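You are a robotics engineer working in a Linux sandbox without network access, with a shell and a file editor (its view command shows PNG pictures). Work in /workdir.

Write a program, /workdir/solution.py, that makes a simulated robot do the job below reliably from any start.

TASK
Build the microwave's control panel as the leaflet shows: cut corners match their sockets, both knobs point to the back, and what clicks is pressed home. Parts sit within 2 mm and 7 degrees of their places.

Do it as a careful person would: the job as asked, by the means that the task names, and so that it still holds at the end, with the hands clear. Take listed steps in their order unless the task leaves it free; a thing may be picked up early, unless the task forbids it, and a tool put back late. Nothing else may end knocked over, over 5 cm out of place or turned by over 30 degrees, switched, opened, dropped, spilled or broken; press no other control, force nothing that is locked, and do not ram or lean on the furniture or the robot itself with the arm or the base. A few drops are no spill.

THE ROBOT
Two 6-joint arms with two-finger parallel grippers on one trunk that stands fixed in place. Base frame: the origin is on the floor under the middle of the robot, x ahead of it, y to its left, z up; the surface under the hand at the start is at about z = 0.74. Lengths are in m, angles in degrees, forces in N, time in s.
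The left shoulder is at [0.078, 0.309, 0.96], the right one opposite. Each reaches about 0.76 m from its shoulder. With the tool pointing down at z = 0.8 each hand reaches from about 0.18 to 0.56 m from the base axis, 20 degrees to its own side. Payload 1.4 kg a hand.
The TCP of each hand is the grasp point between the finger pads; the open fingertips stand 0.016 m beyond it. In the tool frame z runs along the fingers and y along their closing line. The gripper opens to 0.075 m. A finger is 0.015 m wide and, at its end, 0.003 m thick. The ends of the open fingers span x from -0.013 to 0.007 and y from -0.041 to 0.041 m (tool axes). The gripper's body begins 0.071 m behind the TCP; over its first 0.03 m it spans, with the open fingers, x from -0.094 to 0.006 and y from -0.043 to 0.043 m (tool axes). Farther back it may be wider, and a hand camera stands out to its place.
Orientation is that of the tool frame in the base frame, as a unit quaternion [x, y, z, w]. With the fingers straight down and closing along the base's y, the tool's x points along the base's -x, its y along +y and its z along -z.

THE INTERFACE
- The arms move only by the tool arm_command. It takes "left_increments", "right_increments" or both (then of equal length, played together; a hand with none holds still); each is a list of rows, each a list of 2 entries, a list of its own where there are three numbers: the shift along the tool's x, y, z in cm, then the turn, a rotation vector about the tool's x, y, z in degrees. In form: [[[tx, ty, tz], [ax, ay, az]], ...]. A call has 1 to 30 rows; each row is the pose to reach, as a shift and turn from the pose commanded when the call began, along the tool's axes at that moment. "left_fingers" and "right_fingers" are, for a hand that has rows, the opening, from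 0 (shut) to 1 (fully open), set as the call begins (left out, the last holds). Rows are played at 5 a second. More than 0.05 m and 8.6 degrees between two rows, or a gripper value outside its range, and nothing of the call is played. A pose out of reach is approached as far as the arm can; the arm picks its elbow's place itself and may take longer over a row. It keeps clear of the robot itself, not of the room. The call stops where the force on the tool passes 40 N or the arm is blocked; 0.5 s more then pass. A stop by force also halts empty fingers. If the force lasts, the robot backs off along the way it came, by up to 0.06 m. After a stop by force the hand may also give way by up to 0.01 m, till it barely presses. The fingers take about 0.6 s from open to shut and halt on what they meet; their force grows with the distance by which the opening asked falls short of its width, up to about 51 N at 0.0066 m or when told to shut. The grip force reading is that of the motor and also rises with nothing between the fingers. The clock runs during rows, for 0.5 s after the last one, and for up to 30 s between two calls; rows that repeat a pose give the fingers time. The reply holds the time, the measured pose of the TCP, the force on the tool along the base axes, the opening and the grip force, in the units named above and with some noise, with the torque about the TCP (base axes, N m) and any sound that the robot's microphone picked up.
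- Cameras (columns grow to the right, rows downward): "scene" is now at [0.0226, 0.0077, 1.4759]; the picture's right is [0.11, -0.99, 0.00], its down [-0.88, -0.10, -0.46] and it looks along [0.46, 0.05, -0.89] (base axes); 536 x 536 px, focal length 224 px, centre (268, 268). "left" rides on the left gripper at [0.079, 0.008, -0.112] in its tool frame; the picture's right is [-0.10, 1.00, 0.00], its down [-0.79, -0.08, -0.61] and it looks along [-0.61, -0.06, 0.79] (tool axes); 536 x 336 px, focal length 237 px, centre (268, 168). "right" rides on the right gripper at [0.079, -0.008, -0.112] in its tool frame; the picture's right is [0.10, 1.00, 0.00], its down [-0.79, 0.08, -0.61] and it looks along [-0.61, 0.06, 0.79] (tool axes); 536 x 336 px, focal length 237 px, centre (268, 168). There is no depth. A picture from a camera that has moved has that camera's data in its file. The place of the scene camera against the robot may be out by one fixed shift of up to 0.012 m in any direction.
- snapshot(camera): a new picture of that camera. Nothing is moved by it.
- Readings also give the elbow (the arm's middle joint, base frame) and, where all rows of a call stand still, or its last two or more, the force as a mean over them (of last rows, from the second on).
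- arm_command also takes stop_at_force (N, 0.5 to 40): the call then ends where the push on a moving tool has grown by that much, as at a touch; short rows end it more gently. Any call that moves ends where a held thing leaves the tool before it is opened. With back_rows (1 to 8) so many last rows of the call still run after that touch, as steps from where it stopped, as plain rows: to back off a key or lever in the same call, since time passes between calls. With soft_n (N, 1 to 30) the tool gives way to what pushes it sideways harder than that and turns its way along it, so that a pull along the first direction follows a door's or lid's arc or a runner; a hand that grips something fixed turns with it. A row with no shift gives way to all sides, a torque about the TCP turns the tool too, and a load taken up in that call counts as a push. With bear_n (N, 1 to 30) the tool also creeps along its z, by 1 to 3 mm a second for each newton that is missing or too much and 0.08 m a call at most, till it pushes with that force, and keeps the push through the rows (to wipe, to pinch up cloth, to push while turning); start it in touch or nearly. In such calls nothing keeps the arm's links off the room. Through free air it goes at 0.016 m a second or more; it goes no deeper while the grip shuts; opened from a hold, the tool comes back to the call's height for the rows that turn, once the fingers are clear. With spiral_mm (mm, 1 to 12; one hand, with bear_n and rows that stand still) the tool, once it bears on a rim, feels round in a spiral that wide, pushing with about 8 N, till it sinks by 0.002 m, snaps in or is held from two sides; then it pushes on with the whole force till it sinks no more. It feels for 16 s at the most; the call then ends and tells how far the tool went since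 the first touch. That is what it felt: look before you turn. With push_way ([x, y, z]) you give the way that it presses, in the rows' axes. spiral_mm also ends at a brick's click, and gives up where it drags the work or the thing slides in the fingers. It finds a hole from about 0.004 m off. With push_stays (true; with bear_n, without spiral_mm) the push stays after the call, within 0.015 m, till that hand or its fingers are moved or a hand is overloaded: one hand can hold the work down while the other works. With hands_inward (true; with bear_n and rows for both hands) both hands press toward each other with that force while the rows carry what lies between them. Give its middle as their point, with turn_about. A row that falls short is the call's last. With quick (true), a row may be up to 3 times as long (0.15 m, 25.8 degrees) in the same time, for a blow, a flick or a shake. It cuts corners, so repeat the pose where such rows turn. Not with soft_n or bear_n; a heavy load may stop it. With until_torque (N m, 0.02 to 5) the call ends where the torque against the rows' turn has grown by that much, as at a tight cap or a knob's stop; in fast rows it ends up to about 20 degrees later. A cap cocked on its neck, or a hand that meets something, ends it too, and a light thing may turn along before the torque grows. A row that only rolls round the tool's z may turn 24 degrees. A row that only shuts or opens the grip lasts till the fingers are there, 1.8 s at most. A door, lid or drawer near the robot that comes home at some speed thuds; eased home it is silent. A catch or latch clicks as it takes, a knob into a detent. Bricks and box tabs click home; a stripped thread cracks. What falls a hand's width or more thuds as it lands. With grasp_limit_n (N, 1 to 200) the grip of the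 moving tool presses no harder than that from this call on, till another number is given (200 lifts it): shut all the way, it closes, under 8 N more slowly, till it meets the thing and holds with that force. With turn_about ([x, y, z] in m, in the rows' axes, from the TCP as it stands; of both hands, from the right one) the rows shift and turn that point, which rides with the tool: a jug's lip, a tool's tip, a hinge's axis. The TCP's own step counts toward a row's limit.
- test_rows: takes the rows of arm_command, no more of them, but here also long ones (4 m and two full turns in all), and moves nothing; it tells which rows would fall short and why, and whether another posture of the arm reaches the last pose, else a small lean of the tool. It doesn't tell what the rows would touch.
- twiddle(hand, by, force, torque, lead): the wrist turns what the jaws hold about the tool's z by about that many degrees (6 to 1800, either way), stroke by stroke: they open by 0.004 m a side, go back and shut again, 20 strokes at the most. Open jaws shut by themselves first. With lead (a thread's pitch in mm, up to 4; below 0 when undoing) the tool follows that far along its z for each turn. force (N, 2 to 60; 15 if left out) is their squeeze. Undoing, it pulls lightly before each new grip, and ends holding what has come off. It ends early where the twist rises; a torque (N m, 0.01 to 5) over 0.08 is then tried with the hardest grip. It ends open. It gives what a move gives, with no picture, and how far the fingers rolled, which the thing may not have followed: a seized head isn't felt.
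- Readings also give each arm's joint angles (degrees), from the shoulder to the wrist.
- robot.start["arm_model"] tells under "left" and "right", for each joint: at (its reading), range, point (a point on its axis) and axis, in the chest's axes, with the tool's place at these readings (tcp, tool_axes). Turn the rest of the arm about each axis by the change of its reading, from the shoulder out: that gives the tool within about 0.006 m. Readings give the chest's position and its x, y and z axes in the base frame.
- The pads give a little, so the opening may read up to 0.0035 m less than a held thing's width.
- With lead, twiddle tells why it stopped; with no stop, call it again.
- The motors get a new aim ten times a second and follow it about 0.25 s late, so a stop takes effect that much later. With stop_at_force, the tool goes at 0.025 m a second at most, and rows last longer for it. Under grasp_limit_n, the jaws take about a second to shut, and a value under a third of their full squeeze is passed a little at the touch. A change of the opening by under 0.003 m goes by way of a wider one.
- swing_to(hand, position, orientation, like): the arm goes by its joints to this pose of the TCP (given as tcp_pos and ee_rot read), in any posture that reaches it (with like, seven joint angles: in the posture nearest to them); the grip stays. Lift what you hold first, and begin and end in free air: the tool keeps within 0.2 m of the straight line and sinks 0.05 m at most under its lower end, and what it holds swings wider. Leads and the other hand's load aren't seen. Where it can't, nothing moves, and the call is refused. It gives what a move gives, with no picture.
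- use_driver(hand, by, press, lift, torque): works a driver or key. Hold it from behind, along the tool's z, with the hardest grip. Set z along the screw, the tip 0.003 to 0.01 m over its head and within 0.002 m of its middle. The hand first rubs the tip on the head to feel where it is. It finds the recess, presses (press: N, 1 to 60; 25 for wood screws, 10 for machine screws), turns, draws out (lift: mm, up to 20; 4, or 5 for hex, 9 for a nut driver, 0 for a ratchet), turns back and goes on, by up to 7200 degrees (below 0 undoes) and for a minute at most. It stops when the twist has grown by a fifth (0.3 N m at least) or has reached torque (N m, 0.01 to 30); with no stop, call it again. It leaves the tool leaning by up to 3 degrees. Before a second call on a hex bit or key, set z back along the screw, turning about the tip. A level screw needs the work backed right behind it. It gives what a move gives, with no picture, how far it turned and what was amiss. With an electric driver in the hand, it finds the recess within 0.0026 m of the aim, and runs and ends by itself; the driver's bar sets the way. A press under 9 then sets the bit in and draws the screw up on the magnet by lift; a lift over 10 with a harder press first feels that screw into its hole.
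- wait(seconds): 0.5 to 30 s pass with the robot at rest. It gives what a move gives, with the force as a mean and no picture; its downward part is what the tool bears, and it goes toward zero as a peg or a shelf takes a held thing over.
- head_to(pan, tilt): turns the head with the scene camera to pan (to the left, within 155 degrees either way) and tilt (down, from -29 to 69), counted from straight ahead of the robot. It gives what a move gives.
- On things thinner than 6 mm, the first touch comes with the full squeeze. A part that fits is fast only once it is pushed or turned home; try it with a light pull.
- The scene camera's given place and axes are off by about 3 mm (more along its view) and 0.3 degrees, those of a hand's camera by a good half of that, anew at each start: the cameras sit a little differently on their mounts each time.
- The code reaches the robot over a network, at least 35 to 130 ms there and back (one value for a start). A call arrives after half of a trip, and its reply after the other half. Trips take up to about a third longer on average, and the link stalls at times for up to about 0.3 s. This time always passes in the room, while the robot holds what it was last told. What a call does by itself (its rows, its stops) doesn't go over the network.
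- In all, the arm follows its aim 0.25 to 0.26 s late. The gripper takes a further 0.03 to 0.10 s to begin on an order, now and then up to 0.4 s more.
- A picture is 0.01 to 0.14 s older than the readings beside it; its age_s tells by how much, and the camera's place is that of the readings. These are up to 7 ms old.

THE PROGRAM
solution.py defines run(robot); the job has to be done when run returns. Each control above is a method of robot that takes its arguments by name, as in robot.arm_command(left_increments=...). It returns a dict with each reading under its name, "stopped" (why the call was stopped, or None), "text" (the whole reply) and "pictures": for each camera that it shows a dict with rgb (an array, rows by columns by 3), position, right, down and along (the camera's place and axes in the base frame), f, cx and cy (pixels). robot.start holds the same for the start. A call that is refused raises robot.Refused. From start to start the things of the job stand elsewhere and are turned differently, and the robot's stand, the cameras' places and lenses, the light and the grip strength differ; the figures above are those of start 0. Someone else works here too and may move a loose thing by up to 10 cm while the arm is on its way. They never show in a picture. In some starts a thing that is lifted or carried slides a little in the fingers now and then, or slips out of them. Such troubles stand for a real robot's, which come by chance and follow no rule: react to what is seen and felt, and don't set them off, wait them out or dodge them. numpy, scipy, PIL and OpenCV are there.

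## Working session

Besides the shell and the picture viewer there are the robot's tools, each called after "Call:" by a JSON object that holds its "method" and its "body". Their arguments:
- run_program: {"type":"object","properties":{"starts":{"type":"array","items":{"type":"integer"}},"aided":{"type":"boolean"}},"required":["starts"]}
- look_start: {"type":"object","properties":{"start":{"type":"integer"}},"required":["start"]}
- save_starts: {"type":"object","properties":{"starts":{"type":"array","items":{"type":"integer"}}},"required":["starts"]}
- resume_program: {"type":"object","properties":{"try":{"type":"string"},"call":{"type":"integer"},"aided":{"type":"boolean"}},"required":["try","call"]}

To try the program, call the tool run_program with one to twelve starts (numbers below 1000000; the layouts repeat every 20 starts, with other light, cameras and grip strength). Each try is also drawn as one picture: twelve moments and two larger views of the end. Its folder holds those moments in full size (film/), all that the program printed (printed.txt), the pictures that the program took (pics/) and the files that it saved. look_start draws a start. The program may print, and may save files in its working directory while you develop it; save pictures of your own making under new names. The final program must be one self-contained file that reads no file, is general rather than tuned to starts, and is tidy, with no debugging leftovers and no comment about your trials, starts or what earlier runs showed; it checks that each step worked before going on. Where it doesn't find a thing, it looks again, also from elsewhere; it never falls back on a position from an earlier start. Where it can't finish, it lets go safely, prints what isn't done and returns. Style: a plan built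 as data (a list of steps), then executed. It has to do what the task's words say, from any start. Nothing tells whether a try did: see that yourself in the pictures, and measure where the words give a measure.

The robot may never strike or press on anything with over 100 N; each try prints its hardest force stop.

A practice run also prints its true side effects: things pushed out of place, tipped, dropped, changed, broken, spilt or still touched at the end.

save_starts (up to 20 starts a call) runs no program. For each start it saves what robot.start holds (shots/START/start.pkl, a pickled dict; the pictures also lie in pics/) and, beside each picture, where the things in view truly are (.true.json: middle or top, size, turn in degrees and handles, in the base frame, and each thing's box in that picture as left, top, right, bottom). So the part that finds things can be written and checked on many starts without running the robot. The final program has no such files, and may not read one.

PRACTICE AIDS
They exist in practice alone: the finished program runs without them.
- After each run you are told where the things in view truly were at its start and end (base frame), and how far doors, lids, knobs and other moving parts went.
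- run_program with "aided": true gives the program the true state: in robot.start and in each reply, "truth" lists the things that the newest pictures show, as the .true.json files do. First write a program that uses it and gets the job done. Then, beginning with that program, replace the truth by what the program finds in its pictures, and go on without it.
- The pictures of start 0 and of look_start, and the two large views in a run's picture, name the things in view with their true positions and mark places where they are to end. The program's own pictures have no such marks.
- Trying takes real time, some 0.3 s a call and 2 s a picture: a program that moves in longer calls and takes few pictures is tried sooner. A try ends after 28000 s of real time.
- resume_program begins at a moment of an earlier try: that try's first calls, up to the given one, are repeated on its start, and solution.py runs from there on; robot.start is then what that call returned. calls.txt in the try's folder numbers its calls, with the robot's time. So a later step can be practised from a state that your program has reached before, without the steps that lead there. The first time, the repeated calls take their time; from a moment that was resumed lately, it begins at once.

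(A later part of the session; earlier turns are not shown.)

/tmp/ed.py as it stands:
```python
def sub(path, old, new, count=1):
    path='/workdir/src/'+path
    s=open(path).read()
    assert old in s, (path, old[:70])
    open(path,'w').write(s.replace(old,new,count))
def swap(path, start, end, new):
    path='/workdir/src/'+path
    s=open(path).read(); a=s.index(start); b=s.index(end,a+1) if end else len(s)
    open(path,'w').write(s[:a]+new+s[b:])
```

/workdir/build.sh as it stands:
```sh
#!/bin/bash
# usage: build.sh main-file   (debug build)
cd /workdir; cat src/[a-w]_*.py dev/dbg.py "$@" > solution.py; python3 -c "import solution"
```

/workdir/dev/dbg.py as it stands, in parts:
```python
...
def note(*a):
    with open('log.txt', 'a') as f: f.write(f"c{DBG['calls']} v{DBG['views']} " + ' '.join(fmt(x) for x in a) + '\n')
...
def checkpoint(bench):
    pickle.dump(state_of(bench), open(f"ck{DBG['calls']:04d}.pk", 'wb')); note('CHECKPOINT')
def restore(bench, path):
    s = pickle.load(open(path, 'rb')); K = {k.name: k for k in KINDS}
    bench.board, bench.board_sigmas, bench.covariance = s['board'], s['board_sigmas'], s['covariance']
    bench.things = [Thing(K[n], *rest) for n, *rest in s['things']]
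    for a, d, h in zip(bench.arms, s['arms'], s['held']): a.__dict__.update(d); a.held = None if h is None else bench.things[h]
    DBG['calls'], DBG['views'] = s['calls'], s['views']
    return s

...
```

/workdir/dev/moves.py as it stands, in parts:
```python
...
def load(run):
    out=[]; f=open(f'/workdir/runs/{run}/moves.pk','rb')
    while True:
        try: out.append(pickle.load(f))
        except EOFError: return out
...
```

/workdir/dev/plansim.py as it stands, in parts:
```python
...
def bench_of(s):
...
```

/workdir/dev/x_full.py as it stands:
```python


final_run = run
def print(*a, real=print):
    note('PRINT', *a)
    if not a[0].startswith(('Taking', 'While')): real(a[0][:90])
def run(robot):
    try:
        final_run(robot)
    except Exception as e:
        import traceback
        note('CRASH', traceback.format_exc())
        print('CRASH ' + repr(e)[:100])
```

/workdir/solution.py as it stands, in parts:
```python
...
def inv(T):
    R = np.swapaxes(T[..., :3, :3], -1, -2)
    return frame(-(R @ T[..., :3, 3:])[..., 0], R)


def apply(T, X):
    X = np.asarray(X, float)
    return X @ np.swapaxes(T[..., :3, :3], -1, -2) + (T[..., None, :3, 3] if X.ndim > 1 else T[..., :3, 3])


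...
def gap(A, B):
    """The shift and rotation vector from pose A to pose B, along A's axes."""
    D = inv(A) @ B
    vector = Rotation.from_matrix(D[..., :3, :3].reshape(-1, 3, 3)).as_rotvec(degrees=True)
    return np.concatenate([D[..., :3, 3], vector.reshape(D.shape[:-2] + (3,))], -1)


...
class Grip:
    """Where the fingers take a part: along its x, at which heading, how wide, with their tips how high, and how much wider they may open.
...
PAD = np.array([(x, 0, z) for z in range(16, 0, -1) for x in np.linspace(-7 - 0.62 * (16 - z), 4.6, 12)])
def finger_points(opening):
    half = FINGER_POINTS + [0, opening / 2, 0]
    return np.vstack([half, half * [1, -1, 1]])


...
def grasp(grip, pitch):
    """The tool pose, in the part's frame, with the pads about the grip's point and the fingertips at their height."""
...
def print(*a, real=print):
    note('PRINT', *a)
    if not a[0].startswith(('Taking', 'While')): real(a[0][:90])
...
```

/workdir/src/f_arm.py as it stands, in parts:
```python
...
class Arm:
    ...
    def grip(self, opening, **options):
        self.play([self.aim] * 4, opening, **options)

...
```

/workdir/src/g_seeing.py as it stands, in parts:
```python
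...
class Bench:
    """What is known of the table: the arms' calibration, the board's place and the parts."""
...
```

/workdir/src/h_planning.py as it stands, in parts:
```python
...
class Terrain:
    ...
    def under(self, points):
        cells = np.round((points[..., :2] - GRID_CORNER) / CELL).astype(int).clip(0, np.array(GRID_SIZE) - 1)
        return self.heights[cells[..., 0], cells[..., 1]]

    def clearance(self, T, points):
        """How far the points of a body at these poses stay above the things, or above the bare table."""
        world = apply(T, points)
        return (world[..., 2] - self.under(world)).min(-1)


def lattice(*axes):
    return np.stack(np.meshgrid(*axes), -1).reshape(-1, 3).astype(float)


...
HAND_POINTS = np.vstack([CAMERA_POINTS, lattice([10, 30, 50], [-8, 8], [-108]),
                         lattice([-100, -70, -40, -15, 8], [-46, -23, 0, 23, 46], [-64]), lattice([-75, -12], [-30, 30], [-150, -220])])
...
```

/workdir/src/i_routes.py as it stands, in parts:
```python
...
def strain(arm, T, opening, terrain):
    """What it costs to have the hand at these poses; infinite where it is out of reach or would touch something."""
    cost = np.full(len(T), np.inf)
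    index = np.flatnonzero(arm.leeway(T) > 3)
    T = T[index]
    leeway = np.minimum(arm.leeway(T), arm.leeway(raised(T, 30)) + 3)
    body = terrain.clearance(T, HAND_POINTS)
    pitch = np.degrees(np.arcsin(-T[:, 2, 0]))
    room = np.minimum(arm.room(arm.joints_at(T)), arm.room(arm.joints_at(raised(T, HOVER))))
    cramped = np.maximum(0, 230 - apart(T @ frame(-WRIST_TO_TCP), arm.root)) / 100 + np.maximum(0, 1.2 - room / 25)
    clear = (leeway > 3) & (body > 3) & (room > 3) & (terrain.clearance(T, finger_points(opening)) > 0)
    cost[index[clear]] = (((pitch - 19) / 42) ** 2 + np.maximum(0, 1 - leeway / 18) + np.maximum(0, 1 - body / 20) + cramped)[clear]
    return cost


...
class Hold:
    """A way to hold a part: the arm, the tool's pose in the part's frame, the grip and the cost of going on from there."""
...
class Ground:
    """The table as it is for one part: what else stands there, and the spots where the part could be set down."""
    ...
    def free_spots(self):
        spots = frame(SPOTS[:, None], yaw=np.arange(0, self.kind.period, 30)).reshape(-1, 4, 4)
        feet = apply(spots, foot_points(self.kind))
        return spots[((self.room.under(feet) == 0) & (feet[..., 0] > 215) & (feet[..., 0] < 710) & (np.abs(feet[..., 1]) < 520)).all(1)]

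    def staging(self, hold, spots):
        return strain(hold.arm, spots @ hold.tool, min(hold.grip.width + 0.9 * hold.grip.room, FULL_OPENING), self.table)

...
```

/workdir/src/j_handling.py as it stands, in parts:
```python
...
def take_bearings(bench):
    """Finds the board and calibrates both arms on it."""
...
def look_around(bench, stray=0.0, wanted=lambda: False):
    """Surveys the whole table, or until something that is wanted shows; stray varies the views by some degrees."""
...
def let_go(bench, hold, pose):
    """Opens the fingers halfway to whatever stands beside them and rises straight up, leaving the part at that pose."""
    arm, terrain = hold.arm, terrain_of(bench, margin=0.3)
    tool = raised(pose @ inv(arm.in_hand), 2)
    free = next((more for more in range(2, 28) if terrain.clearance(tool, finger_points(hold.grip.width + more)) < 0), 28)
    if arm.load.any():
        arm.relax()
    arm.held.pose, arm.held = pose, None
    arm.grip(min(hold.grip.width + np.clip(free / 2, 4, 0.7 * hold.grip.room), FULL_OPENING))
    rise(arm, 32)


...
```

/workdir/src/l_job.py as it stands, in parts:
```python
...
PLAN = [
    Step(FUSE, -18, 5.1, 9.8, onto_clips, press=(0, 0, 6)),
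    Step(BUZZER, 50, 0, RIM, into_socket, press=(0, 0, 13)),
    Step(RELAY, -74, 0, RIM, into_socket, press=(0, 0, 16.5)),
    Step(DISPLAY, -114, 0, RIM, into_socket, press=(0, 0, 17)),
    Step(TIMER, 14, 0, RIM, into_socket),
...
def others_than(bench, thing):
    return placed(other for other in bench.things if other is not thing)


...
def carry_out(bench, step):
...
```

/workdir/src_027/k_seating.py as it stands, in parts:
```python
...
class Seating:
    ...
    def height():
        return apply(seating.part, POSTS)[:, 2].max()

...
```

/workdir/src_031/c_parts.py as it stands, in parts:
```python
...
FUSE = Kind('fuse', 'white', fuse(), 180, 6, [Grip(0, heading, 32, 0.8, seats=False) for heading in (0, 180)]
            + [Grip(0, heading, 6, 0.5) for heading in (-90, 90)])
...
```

Call:
{"method": "run_program", "body": {"starts": [49,53,55,56,57,58,59,20,24,22,25,28], "aided": true}}

```text
start 49: the program ran to its end; ended at 234 s after 167 calls; force stops 0; side effects: cp fuse is still touched; picture: runs/032_start49/film.png
truly, at the start (base frame, m): power selector middle [0.488, 0.436, 0.758], turned 77.0 degrees; clockwork timer middle [0.581, 0.277, 0.758], turned 0.0 degrees; stop keycap middle [0.391, -0.269, 0.751], turned -37.0 degrees; start keycap middle [0.435, 0.085, 0.751], turned -52.0 degrees; door plunger middle [0.496, -0.31, 0.756], turned -51.0 degrees; display module middle [0.279, 0.244, 0.749], turned -93.0 degrees; relay middle [0.347, 0.353, 0.748], turned -176.0 degrees; buzzer middle [0.575, 0.066, 0.747], turned -25.0 degrees; line fuse middle [0.405, 0.161, 0.755], turned -65.0 degrees; microswitch middle [0.565, -0.077, 0.748], turned 159.0 degrees; microswitch middle [0.704, -0.247, 0.748], turned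 179.0 degrees; fascia middle [0.654, -0.048, 0.748], turned 86.0 degrees; display bezel middle [0.38, -0.113, 0.746], turned 112.0 degrees; small knob middle [0.65, -0.264, 0.749], turned -155.0 degrees; large knob middle [0.783, -0.246, 0.749], turned -65.0 degrees; grooved block middle [0.405, 0.161, 0.747], turned -65.0 degrees
truly, at the end (base frame, m): power selector middle [0.488, 0.436, 0.758], turned 77.0 degrees; start keycap middle [0.435, 0.085, 0.751], turned -52.0 degrees; door plunger middle [0.496, -0.31, 0.756], turned -51.0 degrees; buzzer middle [0.575, 0.066, 0.747], turned -25.0 degrees; line fuse middle [0.265, 0.517, 0.98], turned 49.0 degrees; microswitch middle [0.565, -0.077, 0.748], turned 159.0 degrees; fascia middle [0.654, -0.048, 0.748], turned 86.0 degrees; display bezel middle [0.38, -0.113, 0.746], turned 112.0 degrees; small knob middle [0.65, -0.264, 0.749], turned -155.0 degrees; large knob middle [0.783, -0.246, 0.749], turned -65.0 degrees
Giving up: the fuse could not be fitted.
Not done: the fuse is not fitted; the buzzer is not fitted; the relay is not fitted; the d

start 53: the program ran to its end; ended at 253 s after 164 calls; force stops 0; side effects: cp fuse is still touched; picture: runs/032_start53/film.png
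truly, at the start (base frame, m): power selector middle [0.384, 0.114, 0.758], turned 130.0 degrees; clockwork timer middle [0.385, 0.225, 0.758], turned -128.0 degrees; stop keycap middle [0.28, -0.016, 0.751], turned 110.0 degrees; start keycap middle [0.558, -0.123, 0.751], turned -144.0 degrees; door plunger middle [0.552, -0.222, 0.756], turned 9.0 degrees; display module middle [0.541, 0.385, 0.749], turned -133.0 degrees; relay middle [0.492, 0.499, 0.748], turned -80.0 degrees; line fuse middle [0.533, 0.315, 0.755], turned -70.0 degrees; microswitch middle [0.43, -0.278, 0.748], turned 10.0 degrees; microswitch middle [0.276, -0.228, 0.748], turned 146.0 degrees; fascia middle [0.599, 0.072, 0.748], turned -94.0 degrees; display bezel middle [0.496, -0.399, 0.746], turned -93.0 degrees; small knob middle [0.475, -0.3, 0.749], turned -150.0 degrees; large knob middle [0.565, -0.343, 0.749], turned 85.0 degrees; grooved block middle [0.533, 0.315, 0.747], turned -70.0 degrees
truly, at the end (base frame, m): power selector middle [0.384, 0.114, 0.758], turned 130.0 degrees; clockwork timer middle [0.385, 0.225, 0.758], turned -128.0 degrees; stop keycap middle [0.28, -0.016, 0.751], turned 110.0 degrees; start keycap middle [0.558, -0.123, 0.751], turned -144.0 degrees; door plunger middle [0.552, -0.222, 0.756], turned 9.0 degrees; display module middle [0.541, 0.385, 0.749], turned -133.0 degrees; relay middle [0.492, 0.499, 0.748], turned -80.0 degrees; line fuse middle [0.241, 0.525, 0.985], turned 46.0 degrees; microswitch middle [0.43, -0.278, 0.748], turned 10.0 degrees; microswitch middle [0.276, -0.228, 0.748], turned 146.0 degrees; fascia middle [0.599, 0.072, 0.748], turned -94.0 degrees; display bezel middle [0.496, -0.399, 0.746], turned -93.0 degrees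; small knob middle [0.475, -0.3, 0.749], turned -150.0 degrees; large knob middle [0.565, -0.343, 0.749], turned 85.0 degrees; grooved block middle [0.533, 0.315, 0.747], turned -70.0 degrees
Giving up: the fuse could not be fitted.
Not done: the fuse is not fitted; the buzzer is not fitted; the relay is not fitted; the d

start 55: the program ran to its end; ended at 249 s after 176 calls; force stops 0; side effects: cp fuse is still touched; picture: runs/032_start55/film.png
truly, at the start (base frame, m): power selector middle [0.723, 0.305, 0.758], turned 105.0 degrees; clockwork timer middle [0.573, 0.189, 0.758], turned 69.0 degrees; stop keycap middle [0.429, -0.347, 0.751], turned -134.0 degrees; start keycap middle [0.588, -0.396, 0.751], turned 122.0 degrees; door plunger middle [0.412, -0.044, 0.756], turned -69.0 degrees; display module middle [0.435, 0.114, 0.749], turned -65.0 degrees; relay middle [0.48, 0.0, 0.748], turned 72.0 degrees; buzzer middle [0.385, 0.146, 0.747], turned -166.0 degrees; line fuse middle [0.446, 0.266, 0.755], turned -56.0 degrees; microswitch middle [0.467, -0.186, 0.748], turned 177.0 degrees; fascia middle [0.709, -0.046, 0.748], turned -102.0 degrees; display bezel middle [0.471, -0.055, 0.746], turned 84.0 degrees; small knob middle [0.602, -0.325, 0.749], turned -85.0 degrees; large knob middle [0.501, -0.317, 0.749], turned -26.0 degrees; grooved block middle [0.446, 0.266, 0.747], turned -56.0 degrees
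truly, at the end (base frame, m): power selector middle [0.723, 0.305, 0.758], turned 105.0 degrees; clockwork timer middle [0.573, 0.189, 0.758], turned 69.0 degrees; stop keycap middle [0.429, -0.347, 0.751], turned -134.0 degrees; start keycap middle [0.588, -0.396, 0.751], turned 122.0 degrees; door plunger middle [0.412, -0.044, 0.756], turned -69.0 degrees; display module middle [0.435, 0.114, 0.749], turned -65.0 degrees; relay middle [0.48, 0.0, 0.748], turned 72.0 degrees; buzzer middle [0.385, 0.146, 0.747], turned -166.0 degrees; line fuse middle [0.266, 0.514, 0.985], turned 48.0 degrees; microswitch middle [0.467, -0.186, 0.748], turned 177.0 degrees; fascia middle [0.709, -0.046, 0.748], turned -102.0 degrees; display bezel middle [0.471, -0.055, 0.746], turned 84.0 degrees; small knob middle [0.602, -0.325, 0.749], turned -85.0 degrees; large knob middle [0.501, -0.317, 0.749], turned -26.0 degrees; grooved block middle [0.446, 0.266, 0.747], turned -56.0 degrees
Giving up: the fuse could not be fitted.
Not done: the fuse is not fitted; the buzzer is not fitted; the relay is not fitted; the d

start 56: the program ran to its end; ended at 241 s after 164 calls; force stops 0; side effects: cp fuse is still touched; picture: runs/032_start56/film.png
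truly, at the start (base frame, m): power selector middle [0.41, -0.072, 0.758], turned -161.0 degrees; clockwork timer middle [0.617, 0.231, 0.758], turned 46.0 degrees; stop keycap middle [0.267, -0.358, 0.751], turned 10.0 degrees; start keycap middle [0.628, -0.348, 0.751], turned -94.0 degrees; door plunger middle [0.564, -0.347, 0.756], turned 87.0 degrees; display module middle [0.524, 0.18, 0.749], turned -176.0 degrees; relay middle [0.418, -0.207, 0.748], turned -87.0 degrees; buzzer middle [0.338, 0.061, 0.747], turned 93.0 degrees; line fuse middle [0.326, 0.11, 0.755], turned -66.0 degrees; microswitch middle [0.578, 0.02, 0.748], turned 179.0 degrees; microswitch middle [0.707, -0.315, 0.748], turned 135.0 degrees; fascia middle [0.675, -0.111, 0.748], turned 92.0 degrees; display bezel middle [0.608, -0.535, 0.746], turned 44.0 degrees; small knob middle [0.382, -0.156, 0.749], turned 23.0 degrees; large knob middle [0.512, -0.42, 0.749], turned -148.0 degrees; grooved block middle [0.326, 0.11, 0.747], turned -66.0 degrees
truly, at the end (base frame, m): power selector middle [0.41, -0.072, 0.758], turned -161.0 degrees; clockwork timer middle [0.617, 0.231, 0.758], turned 46.0 degrees; stop keycap middle [0.267, -0.358, 0.751], turned 10.0 degrees; start keycap middle [0.628, -0.348, 0.751], turned -94.0 degrees; door plunger middle [0.564, -0.347, 0.756], turned 87.0 degrees; display module middle [0.524, 0.18, 0.749], turned -176.0 degrees; relay middle [0.418, -0.207, 0.748], turned -87.0 degrees; buzzer middle [0.338, 0.061, 0.747], turned 93.0 degrees; line fuse middle [0.261, 0.515, 0.984], turned 48.0 degrees; microswitch middle [0.578, 0.02, 0.748], turned 179.0 degrees; microswitch middle [0.707, -0.315, 0.748], turned 135.0 degrees; fascia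 middle [0.675, -0.111, 0.748], turned 92.0 degrees; display bezel middle [0.608, -0.535, 0.746], turned 44.0 degrees; small knob middle [0.382, -0.156, 0.749], turned 23.0 degrees; large knob middle [0.512, -0.42, 0.749], turned -148.0 degrees
Giving up: the fuse could not be fitted.
Not done: the fuse is not fitted; the buzzer is not fitted; the relay is not fitted; the d

start 57: the program ran to its end; ended at 249 s after 169 calls; force stops 0; side effects: cp fuse is still touched; picture: runs/032_start57/film.png
truly, at the start (base frame, m): power selector middle [0.375, 0.084, 0.758], turned -132.0 degrees; clockwork timer middle [0.368, 0.013, 0.758], turned -47.0 degrees; stop keycap middle [0.425, -0.274, 0.751], turned -88.0 degrees; start keycap middle [0.597, -0.304, 0.751], turned -47.0 degrees; door plunger middle [0.579, -0.423, 0.756], turned 39.0 degrees; display module middle [0.211, 0.137, 0.749], turned -44.0 degrees; relay middle [0.389, 0.413, 0.748], turned 60.0 degrees; buzzer middle [0.596, 0.428, 0.747], turned -13.0 degrees; line fuse middle [0.522, 0.32, 0.755], turned -51.0 degrees; fascia middle [0.597, -0.101, 0.748], turned -87.0 degrees; display bezel middle [0.374, -0.119, 0.746], turned 67.0 degrees; small knob middle [0.556, -0.365, 0.749], turned -8.0 degrees; large knob middle [0.446, -0.043, 0.749], turned 166.0 degrees; grooved block middle [0.522, 0.32, 0.747], turned -51.0 degrees
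truly, at the end (base frame, m): power selector middle [0.375, 0.084, 0.758], turned -132.0 degrees; clockwork timer middle [0.368, 0.013, 0.758], turned -47.0 degrees; stop keycap middle [0.425, -0.274, 0.751], turned -88.0 degrees; start keycap middle [0.597, -0.304, 0.751], turned -47.0 degrees; door plunger middle [0.579, -0.423, 0.756], turned 39.0 degrees; display module middle [0.211, 0.137, 0.749], turned -44.0 degrees; relay middle [0.389, 0.413, 0.748], turned 60.0 degrees; buzzer middle [0.596, 0.428, 0.747], turned -13.0 degrees; line fuse middle [0.26, 0.521, 0.985], turned 48.0 degrees; fascia middle [0.597, -0.101, 0.748], turned -87.0 degrees; display bezel middle [0.374, -0.119, 0.746], turned 67.0 degrees; small knob middle [0.556, -0.365, 0.749], turned -8.0 degrees; large knob middle [0.446, -0.043, 0.749], turned 166.0 degrees; grooved block middle [0.522, 0.32, 0.747], turned -51.0 degrees
Giving up: the fuse could not be fitted.
Not done: the fuse is not fitted; the buzzer is not fitted; the relay is not fitted; the d

start 58: the program ran to its end; ended at 235 s after 164 calls; force stops 0; side effects: cp fuse is still touched; picture: runs/032_start58/film.png
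truly, at the start (base frame, m): power selector middle [0.48, 0.47, 0.758], turned 130.0 degrees; clockwork timer middle [0.564, 0.352, 0.758], turned 108.0 degrees; stop keycap middle [0.484, -0.167, 0.751], turned 156.0 degrees; start keycap middle [0.382, -0.138, 0.751], turned -7.0 degrees; door plunger middle [0.363, -0.027, 0.756], turned -145.0 degrees; display module middle [0.391, 0.097, 0.749], turned 86.0 degrees; relay middle [0.33, 0.275, 0.748], turned 82.0 degrees; buzzer middle [0.416, 0.17, 0.747], turned 18.0 degrees; line fuse middle [0.42, 0.381, 0.755], turned -50.0 degrees; microswitch middle [0.671, 0.029, 0.748], turned 11.0 degrees; microswitch middle [0.321, -0.284, 0.748], turned 159.0 degrees; fascia middle [0.611, 0.071, 0.748], turned -88.0 degrees; display bezel middle [0.412, -0.21, 0.746], turned 169.0 degrees; small knob middle [0.432, -0.135, 0.749], turned -5.0 degrees; large knob middle [0.573, -0.19, 0.749], turned -156.0 degrees; grooved block middle [0.42, 0.381, 0.747], turned -50.0 degrees
truly, at the end (base frame, m): power selector middle [0.48, 0.47, 0.758], turned 130.0 degrees; clockwork timer middle [0.564, 0.352, 0.758], turned 108.0 degrees; stop keycap middle [0.484, -0.167, 0.751], turned 156.0 degrees; start keycap middle [0.382, -0.138, 0.751], turned -7.0 degrees; door plunger middle [0.363, -0.027, 0.756], turned -145.0 degrees; display module middle [0.391, 0.097, 0.749], turned 86.0 degrees; relay middle [0.33, 0.275, 0.748], turned 82.0 degrees; buzzer middle [0.416, 0.17, 0.747], turned 18.0 degrees; line fuse middle [0.244, 0.524, 0.986], turned 50.0 degrees; microswitch middle [0.671, 0.029, 0.748], turned 11.0 degrees; microswitch middle [0.321, -0.284, 0.748], turned 159.0 degrees; fascia middle [0.611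, 0.071, 0.748], turned -88.0 degrees; display bezel middle [0.412, -0.21, 0.746], turned 169.0 degrees; small knob middle [0.432, -0.135, 0.749], turned -5.0 degrees; large knob middle [0.573, -0.19, 0.749], turned -156.0 degrees; grooved block middle [0.42, 0.381, 0.747], turned -50.0 degrees
Giving up: the fuse could not be fitted.
Not done: the fuse is not fitted; the buzzer is not fitted; the relay is not fitted; the d

start 59: the program ran to its end; ended at 237 s after 164 calls; force stops 0; side effects: cp fuse is still touched; picture: runs/032_start59/film.png
truly, at the start (base frame, m): power selector middle [0.546, 0.329, 0.758], turned -46.0 degrees; clockwork timer middle [0.414, 0.081, 0.758], turned -140.0 degrees; stop keycap middle [0.409, -0.344, 0.751], turned -97.0 degrees; start keycap middle [0.503, -0.305, 0.751], turned 81.0 degrees; door plunger middle [0.744, -0.329, 0.756], turned -62.0 degrees; display module middle [0.764, 0.272, 0.749], turned 111.0 degrees; relay middle [0.525, 0.426, 0.748], turned 30.0 degrees; buzzer middle [0.397, 0.375, 0.747], turned 124.0 degrees; line fuse middle [0.4, 0.226, 0.755], turned -120.0 degrees; microswitch middle [0.449, -0.137, 0.748], turned 173.0 degrees; microswitch middle [0.634, -0.373, 0.748], turned -159.0 degrees; fascia middle [0.645, -0.062, 0.748], turned -94.0 degrees; display bezel middle [0.417, -0.195, 0.746], turned -46.0 degrees; small knob middle [0.394, -0.477, 0.749], turned 103.0 degrees; large knob middle [0.464, -0.028, 0.749], turned 154.0 degrees; grooved block middle [0.4, 0.226, 0.747], turned -120.0 degrees
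truly, at the end (base frame, m): power selector middle [0.546, 0.329, 0.758], turned -46.0 degrees; clockwork timer middle [0.414, 0.081, 0.758], turned -140.0 degrees; stop keycap middle [0.409, -0.344, 0.751], turned -97.0 degrees; start keycap middle [0.503, -0.305, 0.751], turned 81.0 degrees; door plunger middle [0.744, -0.329, 0.756], turned -62.0 degrees; display module middle [0.764, 0.272, 0.749], turned 111.0 degrees; relay middle [0.525, 0.426, 0.748], turned 30.0 degrees; buzzer middle [0.397, 0.375, 0.747], turned 124.0 degrees; line fuse middle [0.26, 0.518, 0.983], turned -134.0 degrees; microswitch middle [0.634, -0.373, 0.748], turned -159.0 degrees; fascia middle [0.645, -0.062, 0.748], turned -94.0 degrees; display bezel middle [0.417, -0.195, 0.746], turned -46.0 degrees; small knob middle [0.394, -0.477, 0.749], turned 103.0 degrees; large knob middle [0.464, -0.028, 0.749], turned 154.0 degrees; grooved block middle [0.4, 0.226, 0.747], turned -120.0 degrees
Giving up: the fuse could not be fitted.
Not done: the fuse is not fitted; the buzzer is not fitted; the relay is not fitted; the d

start 20: the program ran to its end; ended at 249 s after 167 calls; force stops 0; side effects: cp fuse is still touched; picture: runs/032_start20/film.png
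truly, at the start (base frame, m): power selector middle [0.571, 0.163, 0.758], turned -176.0 degrees; clockwork timer middle [0.347, 0.347, 0.758], turned -66.0 degrees; stop keycap middle [0.683, 0.011, 0.751], turned 75.0 degrees; start keycap middle [0.553, -0.163, 0.751], turned 163.0 degrees; door plunger middle [0.375, -0.255, 0.756], turned -137.0 degrees; display module middle [0.496, 0.216, 0.749], turned -107.0 degrees; relay middle [0.37, 0.099, 0.748], turned -9.0 degrees; buzzer middle [0.342, 0.18, 0.747], turned -49.0 degrees; line fuse middle [0.502, 0.342, 0.755], turned -62.0 degrees; microswitch middle [0.49, -0.234, 0.748], turned 51.0 degrees; microswitch middle [0.383, -0.164, 0.748], turned -18.0 degrees; fascia middle [0.618, -0.048, 0.748], turned -90.0 degrees; display bezel middle [0.754, -0.238, 0.746], turned -159.0 degrees; small knob middle [0.278, -0.018, 0.749], turned -98.0 degrees; large knob middle [0.547, -0.353, 0.749], turned -42.0 degrees; grooved block middle [0.502, 0.342, 0.747], turned -62.0 degrees
truly, at the end (base frame, m): power selector middle [0.571, 0.163, 0.758], turned -176.0 degrees; clockwork timer middle [0.347, 0.347, 0.758], turned -66.0 degrees; stop keycap middle [0.683, 0.011, 0.751], turned 75.0 degrees; start keycap middle [0.553, -0.163, 0.751], turned 163.0 degrees; door plunger middle [0.375, -0.255, 0.756], turned -137.0 degrees; display module middle [0.496, 0.216, 0.749], turned -107.0 degrees; relay middle [0.37, 0.099, 0.748], turned -9.0 degrees; buzzer middle [0.342, 0.18, 0.747], turned -49.0 degrees; line fuse middle [0.245, 0.521, 0.982], turned 49.0 degrees; microswitch middle [0.49, -0.234, 0.748], turned 51.0 degrees; microswitch middle [0.383, -0.164, 0.748], turned -18.0 degrees; fascia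 middle [0.618, -0.048, 0.748], turned -90.0 degrees; display bezel middle [0.754, -0.238, 0.746], turned -159.0 degrees; small knob middle [0.278, -0.018, 0.749], turned -98.0 degrees; large knob middle [0.547, -0.353, 0.749], turned -42.0 degrees; grooved block middle [0.502, 0.342, 0.747], turned -62.0 degrees
Giving up: the fuse could not be fitted.
Not done: the fuse is not fitted; the buzzer is not fitted; the relay is not fitted; the d

start 24: the program ran to its end; ended at 270 s after 188 calls; force stops 0; side effects: cp fuse is still touched; picture: runs/032_start24/film.png
truly, at the start (base frame, m): power selector middle [0.586, 0.086, 0.758], turned 175.0 degrees; clockwork timer middle [0.484, 0.159, 0.758], turned -168.0 degrees; stop keycap middle [0.361, -0.302, 0.751], turned -20.0 degrees; start keycap middle [0.388, -0.225, 0.751], turned -125.0 degrees; door plunger middle [0.597, -0.453, 0.756], turned -49.0 degrees; display module middle [0.571, 0.236, 0.749], turned 45.0 degrees; relay middle [0.347, 0.018, 0.748], turned -96.0 degrees; buzzer middle [0.569, 0.358, 0.747], turned 25.0 degrees; line fuse middle [0.411, 0.185, 0.755], turned -66.0 degrees; microswitch middle [0.487, -0.336, 0.748], turned 76.0 degrees; microswitch middle [0.361, -0.151, 0.748], turned -27.0 degrees; fascia middle [0.618, -0.12, 0.748], turned -94.0 degrees; display bezel middle [0.583, -0.377, 0.746], turned 121.0 degrees; small knob middle [0.467, -0.455, 0.749], turned 102.0 degrees; large knob middle [0.412, -0.012, 0.749], turned -95.0 degrees; grooved block middle [0.411, 0.185, 0.747], turned -66.0 degrees
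truly, at the end (base frame, m): power selector middle [0.586, 0.086, 0.758], turned 175.0 degrees; clockwork timer middle [0.484, 0.159, 0.758], turned -168.0 degrees; stop keycap middle [0.361, -0.302, 0.751], turned -20.0 degrees; start keycap middle [0.388, -0.225, 0.751], turned -125.0 degrees; door plunger middle [0.597, -0.453, 0.756], turned -49.0 degrees; display module middle [0.571, 0.236, 0.749], turned 45.0 degrees; relay middle [0.347, 0.018, 0.748], turned -96.0 degrees; buzzer middle [0.569, 0.358, 0.747], turned 25.0 degrees; line fuse middle [0.237, -0.524, 0.985], turned -140.0 degrees; microswitch middle [0.487, -0.336, 0.748], turned 76.0 degrees; microswitch middle [0.361, -0.151, 0.748], turned -27.0 degrees; fascia middle [0.618, -0.12, 0.748], turned -94.0 degrees; display bezel middle [0.583, -0.377, 0.746], turned 121.0 degrees; small knob middle [0.467, -0.455, 0.749], turned 102.0 degrees; large knob middle [0.412, -0.012, 0.749], turned -95.0 degrees; grooved block middle [0.411, 0.186, 0.747], turned -66.0 degrees
Giving up: the fuse could not be fitted.
Not done: the fuse is not fitted; the buzzer is not fitted; the relay is not fitted; the d

start 22: the program ran to its end; ended at 248 s after 167 calls; force stops 0; side effects: cp fuse is still touched; picture: runs/032_start22/film.png
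truly, at the start (base frame, m): power selector middle [0.297, 0.167, 0.758], turned 12.0 degrees; clockwork timer middle [0.411, 0.229, 0.758], turned 58.0 degrees; stop keycap middle [0.377, -0.269, 0.751], turned -53.0 degrees; start keycap middle [0.415, 0.025, 0.751], turned 166.0 degrees; door plunger middle [0.37, -0.063, 0.756], turned 32.0 degrees; display module middle [0.402, 0.104, 0.749], turned -37.0 degrees; relay middle [0.558, 0.412, 0.748], turned 81.0 degrees; buzzer middle [0.507, 0.426, 0.747], turned 16.0 degrees; line fuse middle [0.323, 0.266, 0.755], turned -89.0 degrees; microswitch middle [0.399, 0.172, 0.748], turned -67.0 degrees; microswitch middle [0.367, -0.188, 0.748], turned 90.0 degrees; fascia middle [0.621, 0.063, 0.748], turned 109.0 degrees; display bezel middle [0.334, -0.374, 0.746], turned -95.0 degrees; small knob middle [0.571, -0.238, 0.749], turned 119.0 degrees; large knob middle [0.421, -0.147, 0.749], turned -10.0 degrees; grooved block middle [0.323, 0.266, 0.747], turned -89.0 degrees
truly, at the end (base frame, m): power selector middle [0.297, 0.167, 0.758], turned 12.0 degrees; clockwork timer middle [0.411, 0.229, 0.758], turned 58.0 degrees; stop keycap middle [0.377, -0.269, 0.751], turned -53.0 degrees; start keycap middle [0.415, 0.025, 0.751], turned 166.0 degrees; door plunger middle [0.37, -0.063, 0.756], turned 32.0 degrees; display module middle [0.402, 0.104, 0.749], turned -37.0 degrees; relay middle [0.558, 0.412, 0.748], turned 81.0 degrees; line fuse middle [0.259, 0.525, 0.984], turned 50.0 degrees; microswitch middle [0.399, 0.172, 0.748], turned -67.0 degrees; fascia middle [0.621, 0.063, 0.748], turned 109.0 degrees; display bezel middle [0.334, -0.374, 0.746], turned -95.0 degrees; small knob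 middle [0.571, -0.238, 0.749], turned 119.0 degrees; grooved block middle [0.323, 0.265, 0.747], turned -89.0 degrees
Giving up: the fuse could not be fitted.
Not done: the fuse is not fitted; the buzzer is not fitted; the relay is not fitted; the d

start 25: the program ran to its end; ended at 231 s after 164 calls; force stops 0; side effects: cp fuse is still touched; picture: runs/032_start25/film.png
truly, at the start (base frame, m): power selector middle [0.48, 0.428, 0.758], turned -166.0 degrees; clockwork timer middle [0.592, 0.364, 0.758], turned 51.0 degrees; stop keycap middle [0.699, -0.183, 0.751], turned -22.0 degrees; start keycap middle [0.42, -0.146, 0.751], turned 23.0 degrees; door plunger middle [0.546, -0.408, 0.756], turned 108.0 degrees; display module middle [0.463, 0.137, 0.749], turned -173.0 degrees; relay middle [0.28, 0.28, 0.748], turned -125.0 degrees; buzzer middle [0.482, 0.226, 0.747], turned 80.0 degrees; line fuse middle [0.523, 0.317, 0.755], turned -114.0 degrees; microswitch middle [0.381, 0.217, 0.748], turned 62.0 degrees; microswitch middle [0.414, -0.091, 0.748], turned 59.0 degrees; fascia middle [0.67, 0.12, 0.748], turned 101.0 degrees; display bezel middle [0.444, 0.012, 0.746], turned 150.0 degrees; small knob middle [0.474, -0.152, 0.749], turned 52.0 degrees; large knob middle [0.571, -0.275, 0.749], turned 84.0 degrees; grooved block middle [0.523, 0.317, 0.747], turned -114.0 degrees
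truly, at the end (base frame, m): power selector middle [0.48, 0.428, 0.758], turned -166.0 degrees; clockwork timer middle [0.592, 0.364, 0.758], turned 51.0 degrees; stop keycap middle [0.699, -0.183, 0.751], turned -22.0 degrees; start keycap middle [0.42, -0.146, 0.751], turned 23.0 degrees; door plunger middle [0.546, -0.408, 0.756], turned 108.0 degrees; display module middle [0.463, 0.137, 0.749], turned -173.0 degrees; relay middle [0.28, 0.28, 0.748], turned -125.0 degrees; line fuse middle [0.268, 0.515, 0.98], turned -134.0 degrees; microswitch middle [0.381, 0.217, 0.748], turned 62.0 degrees; microswitch middle [0.414, -0.091, 0.748], turned 59.0 degrees; fascia middle [0.67, 0.12, 0.748], turned 101.0 degrees; display bezel middle [0.444, 0.012, 0.746], turned 150.0 degrees; small knob middle [0.474, -0.152, 0.749], turned 52.0 degrees; large knob middle [0.571, -0.275, 0.749], turned 84.0 degrees; grooved block middle [0.523, 0.317, 0.747], turned -114.0 degrees
Giving up: the fuse could not be fitted.
Not done: the fuse is not fitted; the buzzer is not fitted; the relay is not fitted; the d

start 28: the program ran to its end; ended at 242 s after 169 calls; force stops 0; side effects: cp fuse is still touched; picture: runs/032_start28/film.png
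truly, at the start (base frame, m): power selector middle [0.707, 0.332, 0.758], turned -17.0 degrees; clockwork timer middle [0.609, 0.339, 0.758], turned 127.0 degrees; stop keycap middle [0.284, -0.025, 0.751], turned 147.0 degrees; start keycap middle [0.629, -0.237, 0.751], turned -106.0 degrees; door plunger middle [0.359, -0.164, 0.756], turned -154.0 degrees; display module middle [0.264, 0.116, 0.749], turned -126.0 degrees; relay middle [0.626, 0.195, 0.748], turned -3.0 degrees; buzzer middle [0.324, 0.355, 0.747], turned 5.0 degrees; line fuse middle [0.341, 0.294, 0.755], turned -93.0 degrees; microswitch middle [0.451, -0.132, 0.748], turned -38.0 degrees; microswitch middle [0.405, 0.186, 0.748], turned 43.0 degrees; fascia middle [0.631, -0.041, 0.748], turned 105.0 degrees; display bezel middle [0.354, 0.01, 0.746], turned -92.0 degrees; small knob middle [0.442, -0.357, 0.749], turned -75.0 degrees; large knob middle [0.475, -0.228, 0.749], turned -170.0 degrees; grooved block middle [0.341, 0.294, 0.747], turned -93.0 degrees
truly, at the end (base frame, m): power selector middle [0.707, 0.332, 0.758], turned -17.0 degrees; clockwork timer middle [0.609, 0.339, 0.758], turned 127.0 degrees; stop keycap middle [0.284, -0.025, 0.751], turned 147.0 degrees; start keycap middle [0.629, -0.237, 0.751], turned -106.0 degrees; door plunger middle [0.359, -0.164, 0.756], turned -154.0 degrees; display module middle [0.264, 0.116, 0.749], turned -126.0 degrees; relay middle [0.626, 0.195, 0.748], turned -3.0 degrees; buzzer middle [0.324, 0.355, 0.747], turned 5.0 degrees; line fuse middle [0.257, 0.515, 0.985], turned 48.0 degrees; microswitch middle [0.451, -0.132, 0.748], turned -38.0 degrees; microswitch middle [0.405, 0.186, 0.748], turned 43.0 degrees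; fascia middle [0.631, -0.041, 0.748], turned 105.0 degrees; display bezel middle [0.354, 0.01, 0.746], turned -92.0 degrees; small knob middle [0.442, -0.357, 0.749], turned -75.0 degrees; large knob middle [0.475, -0.228, 0.749], turned -170.0 degrees; grooved block middle [0.341, 0.294, 0.747], turned -93.0 degrees
Giving up: the fuse could not be fitted.
Not done: the fuse is not fitted; the buzzer is not fitted; the relay is not fitted; the d
```

```bash
cd /workdir; grep -A30 "PICK" runs/032_start25/log.txt | cut -c1-220 | head -40; grep -h -E "TROUBLE" runs/032*/log.txt | cut -d' ' -f3- | sort | uniq -c
```

```text
c135 v40 PICK fuse [518.14 329.82] 66.31 left cost 1.03 width 32 opening 52.00 pitch 16.00 heading 66.30
c138 v41   recognise fuse [-2.41 -2.35 -0.15 0.01 -0.00 3.61] 0.82 [0.18]
c138 v41   inspect [519.33 326.67 11.69] 69.92 0.82 [[e fuse [523.00 317.00 755.00] [752.00 758.00] -114.00 0] [ block [523.00 317.00 747.00] [740.00 754.00] -114.00 0]]
c138 v41   settle [-3.18 5.03 30.68]
c139 v41   settle [-0.37 0.42 0.74]
c140 v42   track [0.08 0.84 -0.50 0.08 -0.01 -0.97] 0.77 z 11.19 tool [-4.39 -0.36 -14.60 -0.22 -0.37 -1.10]
c140 v42   settle [0.46 0.03 15.24]
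c141 v42   settle [0.56 0.77 0.55]
c142 v43   track [0.31 0.31 0.47 0.07 -0.00 -0.52] 0.83 z 11.67 tool [-0.62 -0.54 0.10 -0.20 0.24 -0.79]
c143 v43   gripped 30.90 54.50
c144 v44   in hand [0.06 0.06 -0.12 -0.03 0.03 0.02] 0.82 opening 30.90
c146 v45   in hand [0.11 0.01 0.05 0.06 0.01 -0.06] 0.85 opening 30.90
c146 v45 PRINT Taking up the fuse again: the hand can take its part nowhere.
c146 v45 TROUBLE the hand can take its part nowhere
c148 v45 PRINT While freeing the left hand: the hand can take its part nowhere.
c148 v45 TROUBLE in recovery: the hand can take its part nowhere
c150 v45 PRINT While freeing the left hand: the hand can take its part nowhere.
c150 v45 TROUBLE in recovery: the hand can take its part nowhere
c152 v45 PRINT While freeing the left hand: the hand can take its part nowhere.
c152 v45 TROUBLE in recovery: the hand can take its part nowhere
c154 v45 PRINT While freeing the left hand: the hand can take its part nowhere.
c154 v45 TROUBLE in recovery: the hand can take its part nowhere
c154 v45 PRINT Giving up: the fuse could not be fitted.
c156 v45 PRINT While freeing the left hand: the hand can take its part nowhere.
c156 v45 TROUBLE in recovery: the hand can take its part nowhere
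c158 v45 PRINT While freeing the left hand: the hand can take its part nowhere.
c158 v45 TROUBLE in recovery: the hand can take its part nowhere
c160 v45 PRINT While freeing the left hand: the hand can take its part nowhere.
c160 v45 TROUBLE in recovery: the hand can take its part nowhere
c162 v45 PRINT While freeing the left hand: the hand can take its part nowhere.
c162 v45 TROUBLE in recovery: the hand can take its part nowhere
     96 TROUBLE in recovery: the hand can take its part nowhere
     12 TROUBLE the hand can take its part nowhere
```

```bash
cd /workdir; cat > /tmp/t.py <<'E'
import sys,glob; sys.path.insert(0,'/workdir')
from solution import *
for s in (25,22,28,49,53):
    f=sorted(glob.glob(f'/workdir/runs/032_start{s}/v*.pkl'))[-1]
    v=pickle.load(open(f,'rb')); T=inv(v['held'][1])
    print(s,apply(T,PAD)[:,2].min(),apply(T,finger_points(50))[:,2].min(),gap(grasp(Grip(0,0,32,0.8),16),T))
E
python3 /tmp/t.py
```

```text
Traceback (most recent call last):
  File "/tmp/t.py", line 6, in <module>
    print(s,apply(T,PAD)[:,2].min(),apply(T,finger_points(50))[:,2].min(),gap(grasp(Grip(0,0,32,0.8),16),T))
    ~~~~~^^^^^^^^^^^^^^^^^^^^^^^^^^^^^^^^^^^^^^^^^^^^^^^^^^^^^^^^^^^^^^^^^^^^^^^^^^^^^^^^^^^^^^^^^^^^^^^^^^^
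  File "/workdir/solution.py", line 2272, in print
    if not a[0].startswith(('Taking', 'While')): real(a[0][:90])
           ^^^^^^^^^^^^^^^
AttributeError: 'int' object has no attribute 'startswith'
```

```bash
cd /workdir; sed -i 's/^def print(\*a, real=print):/def shown(*a, real=print):/; s/^def run(robot):/def run(robot):\n    globals()["print"] = shown/' dev/x_full.py; ./build.sh dev/x_full.py; python3 /tmp/t.py
```

```text
25 0.08901126936746451 -0.03396823372701974 [-0.03 -0.07  0.75 -0.02  0.12  0.02]
22 -1.033200288892946 -1.2776753241211836 [  -9.74   -0.01    4.7   -48.75    0.44 -173.02]
28 0.4340642241335857 0.1650105803359132 [ -9.73  -0.     3.17  48.95   0.51 172.91]
49 -0.8444977280532999 -0.9656432682913891 [ -8.57   0.11   4.17  49.53   0.04 173.04]
53 0.5350929876861308 0.22498025863906435 [ -9.24   0.08   2.93  49.43   0.64 172.74]
```

```bash
cd /workdir; cat > /tmp/t.py <<'E'
import sys,glob; sys.path.insert(0,'/workdir'); sys.path.insert(0,'/workdir/dev')
from plansim import *
for s in (28,53):
    f=sorted(glob.glob(f'/workdir/runs/032_start{s}/v*.pkl'))[-1]
    v=pickle.load(open(f,'rb')); T=inv(v['held'][1])
    b=bench_of(s%20); restore(b,sorted(glob.glob(f'/workdir/runs/032_start{s}/ck*.pk'))[-1])
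    th=next(t for t in b.things if t.kind is FUSE)
    g=Ground(b,FUSE,others_than(b,th)); sp=g.free_spots(); h=Hold(b.arms[0],T,FUSE.grips[0])
    print(len(sp),np.isfinite(g.staging(h,sp)).sum(), g.table.clearance(sp@T,finger_points(50)).max(), g.table.clearance(sp@T,HAND_POINTS).max())
E
python3 /tmp/t.py; grep -A22 "PICK" runs/032_start28/log.txt | cut -c1-150 | tail -16
```

```text
941 250 0.1650105803359132 76.30444413888095
949 277 0.22498025863906435 76.198845330907
c141 v42   track [0.45 1.35 -0.52 -0.11 0.02 0.41] 0.83 z 10.98 tool [-3.02 1.66 -13.87 -0.30 0.06 0.38]
c141 v42   settle [1.87 0.93 14.14]
c142 v42   settle [-3.30 -0.68 -2.56]
c143 v42   settle [1.37 0.26 2.13]
c144 v42   settle [0.54 -0.08 -1.19]
c145 v42   settle [-1.82 0.27 0.43]
c147 v43   track [-0.05 -0.03 -0.18 -0.05 0.00 -0.10] 0.85 z 10.80 tool [0.30 1.05 -0.04 -0.54 0.24 0.23]
c148 v43   gripped 30.90 52.80
c149 v44   in hand [-0.61 -0.07 0.35 -0.33 0.13 -0.29] 0.79 opening 30.90
c151 v45   in hand [-0.14 -0.06 0.15 -0.31 0.02 -0.28] 0.84 opening 30.90
c151 v45 PRINT Taking up the fuse again: the hand can take its part nowhere.
c151 v45 TROUBLE the hand can take its part nowhere
c153 v45 PRINT While freeing the left hand: the hand can take its part nowhere.
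c153 v45 TROUBLE in recovery: the hand can take its part nowhere
c155 v45 PRINT While freeing the left hand: the hand can take its part nowhere.
c155 v45 TROUBLE in recovery: the hand can take its part nowhere
```

```bash
cd /workdir; python3 - <<'E'
import sys; sys.path.insert(0,'/workdir/dev')
from ed import *
swap('h_planning.py','    def clearance','def lattice','''    def clearance(self, T, points, table=0.0):
        """How far the points of a body at these poses stay above the things, or above the bare table taken at that height."""
        world = apply(T, points)
        heights = self.under(world)
        return (world[..., 2] - np.where(heights > 0, heights, table)).min(-1)


''')
sub('i_routes.py',"terrain.clearance(T, finger_points(opening)) > 0)","terrain.clearance(T, finger_points(opening), -4) > 0)")
sub('j_handling.py',"finger_points(hold.grip.width + more)) < 0)","finger_points(hold.grip.width + more), -9) < 0)")
E
cat > dev/x_one.py <<'E'


def run(robot):
    bench = Bench(robot)
    try:
        take_bearings(bench)
        look_around(bench)
        checkpoint(bench)
        carry_out(bench, PLAN[0])
    except Exception as e:
        import traceback
        note('CRASH', traceback.format_exc())
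        print('CRASH ' + repr(e)[:100])
E
./build.sh dev/x_one.py
```

```text
(no output)
```

Call:
{"method": "run_program", "body": {"starts": [25,28], "aided": true}}

```text
start 25: the program ran to its end; ended at 297 s after 228 calls; force stops 0; side effects: none; picture: runs/033_start25/film.png
truly, at the start (base frame, m): power selector middle [0.48, 0.428, 0.758], turned -166.0 degrees; clockwork timer middle [0.592, 0.364, 0.758], turned 51.0 degrees; stop keycap middle [0.699, -0.183, 0.751], turned -22.0 degrees; start keycap middle [0.42, -0.146, 0.751], turned 23.0 degrees; door plunger middle [0.546, -0.408, 0.756], turned 108.0 degrees; display module middle [0.463, 0.137, 0.749], turned -173.0 degrees; relay middle [0.28, 0.28, 0.748], turned -125.0 degrees; buzzer middle [0.482, 0.226, 0.747], turned 80.0 degrees; line fuse middle [0.523, 0.317, 0.755], turned -114.0 degrees; microswitch middle [0.381, 0.217, 0.748], turned 62.0 degrees; microswitch middle [0.414, -0.091, 0.748], turned 59.0 degrees; fascia middle [0.67, 0.12, 0.748], turned 101.0 degrees; display bezel middle [0.444, 0.012, 0.746], turned 150.0 degrees; small knob middle [0.474, -0.152, 0.749], turned 52.0 degrees; large knob middle [0.571, -0.275, 0.749], turned 84.0 degrees; grooved block middle [0.523, 0.317, 0.747], turned -114.0 degrees
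truly, at the end (base frame, m): power selector middle [0.48, 0.428, 0.758], turned -166.0 degrees; clockwork timer middle [0.592, 0.364, 0.758], turned 51.0 degrees; stop keycap middle [0.699, -0.183, 0.751], turned -22.0 degrees; start keycap middle [0.42, -0.146, 0.751], turned 23.0 degrees; door plunger middle [0.546, -0.408, 0.756], turned 108.0 degrees; display module middle [0.463, 0.137, 0.749], turned -173.0 degrees; relay middle [0.28, 0.28, 0.748], turned -125.0 degrees; line fuse middle [0.555, 0.048, 0.765], turned -90.0 degrees; microswitch middle [0.381, 0.217, 0.748], turned 62.0 degrees; microswitch middle [0.414, -0.091, 0.748], turned 59.0 degrees; fascia middle [0.67, 0.12, 0.748], turned 101.0 degrees; display bezel middle [0.444, 0.012, 0.746], turned 150.0 degrees; small knob middle [0.474, -0.152, 0.749], turned 52.0 degrees; large knob middle [0.571, -0.275, 0.749], turned 84.0 degrees; leaflet middle [0.875, 0.121, 0.873], turned -98.0 degrees

start 28: the program ran to its end; ended at 737 s after 581 calls; force stops 0; side effects: none; picture: runs/033_start28/film.png
truly, at the start (base frame, m): power selector middle [0.707, 0.332, 0.758], turned -17.0 degrees; clockwork timer middle [0.609, 0.339, 0.758], turned 127.0 degrees; stop keycap middle [0.284, -0.025, 0.751], turned 147.0 degrees; start keycap middle [0.629, -0.237, 0.751], turned -106.0 degrees; door plunger middle [0.359, -0.164, 0.756], turned -154.0 degrees; display module middle [0.264, 0.116, 0.749], turned -126.0 degrees; relay middle [0.626, 0.195, 0.748], turned -3.0 degrees; buzzer middle [0.324, 0.355, 0.747], turned 5.0 degrees; line fuse middle [0.341, 0.294, 0.755], turned -93.0 degrees; microswitch middle [0.451, -0.132, 0.748], turned -38.0 degrees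; microswitch middle [0.405, 0.186, 0.748], turned 43.0 degrees; fascia middle [0.631, -0.041, 0.748], turned 105.0 degrees; display bezel middle [0.354, 0.01, 0.746], turned -92.0 degrees; small knob middle [0.442, -0.357, 0.749], turned -75.0 degrees; large knob middle [0.475, -0.228, 0.749], turned -170.0 degrees; grooved block middle [0.341, 0.294, 0.747], turned -93.0 degrees
truly, at the end (base frame, m): power selector middle [0.707, 0.332, 0.758], turned -17.0 degrees; clockwork timer middle [0.609, 0.339, 0.758], turned 127.0 degrees; stop keycap middle [0.284, -0.025, 0.751], turned 147.0 degrees; display module middle [0.264, 0.116, 0.749], turned -126.0 degrees; relay middle [0.626, 0.195, 0.748], turned -3.0 degrees; buzzer middle [0.324, 0.355, 0.747], turned 5.0 degrees; line fuse middle [0.505, 0.098, 0.765], turned 90.0 degrees; microswitch middle [0.405, 0.186, 0.748], turned 43.0 degrees; fascia middle [0.631, -0.041, 0.748], turned 105.0 degrees; display bezel middle [0.354, 0.01, 0.746], turned -92.0 degrees; small knob middle [0.442, -0.357, 0.749], turned -75.0 degrees; grooved block middle [0.342, 0.294, 0.747], turned -93.0 degrees; leaflet middle [0.842, 0.071, 0.873], turned -94.0 degrees
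Taking up the fuse again: the fuse comes no nearer to its seat.
Taking up the fuse again: the fingers missed the fuse.
Taking up the fuse again: the fuse comes no nearer to its seat.
```

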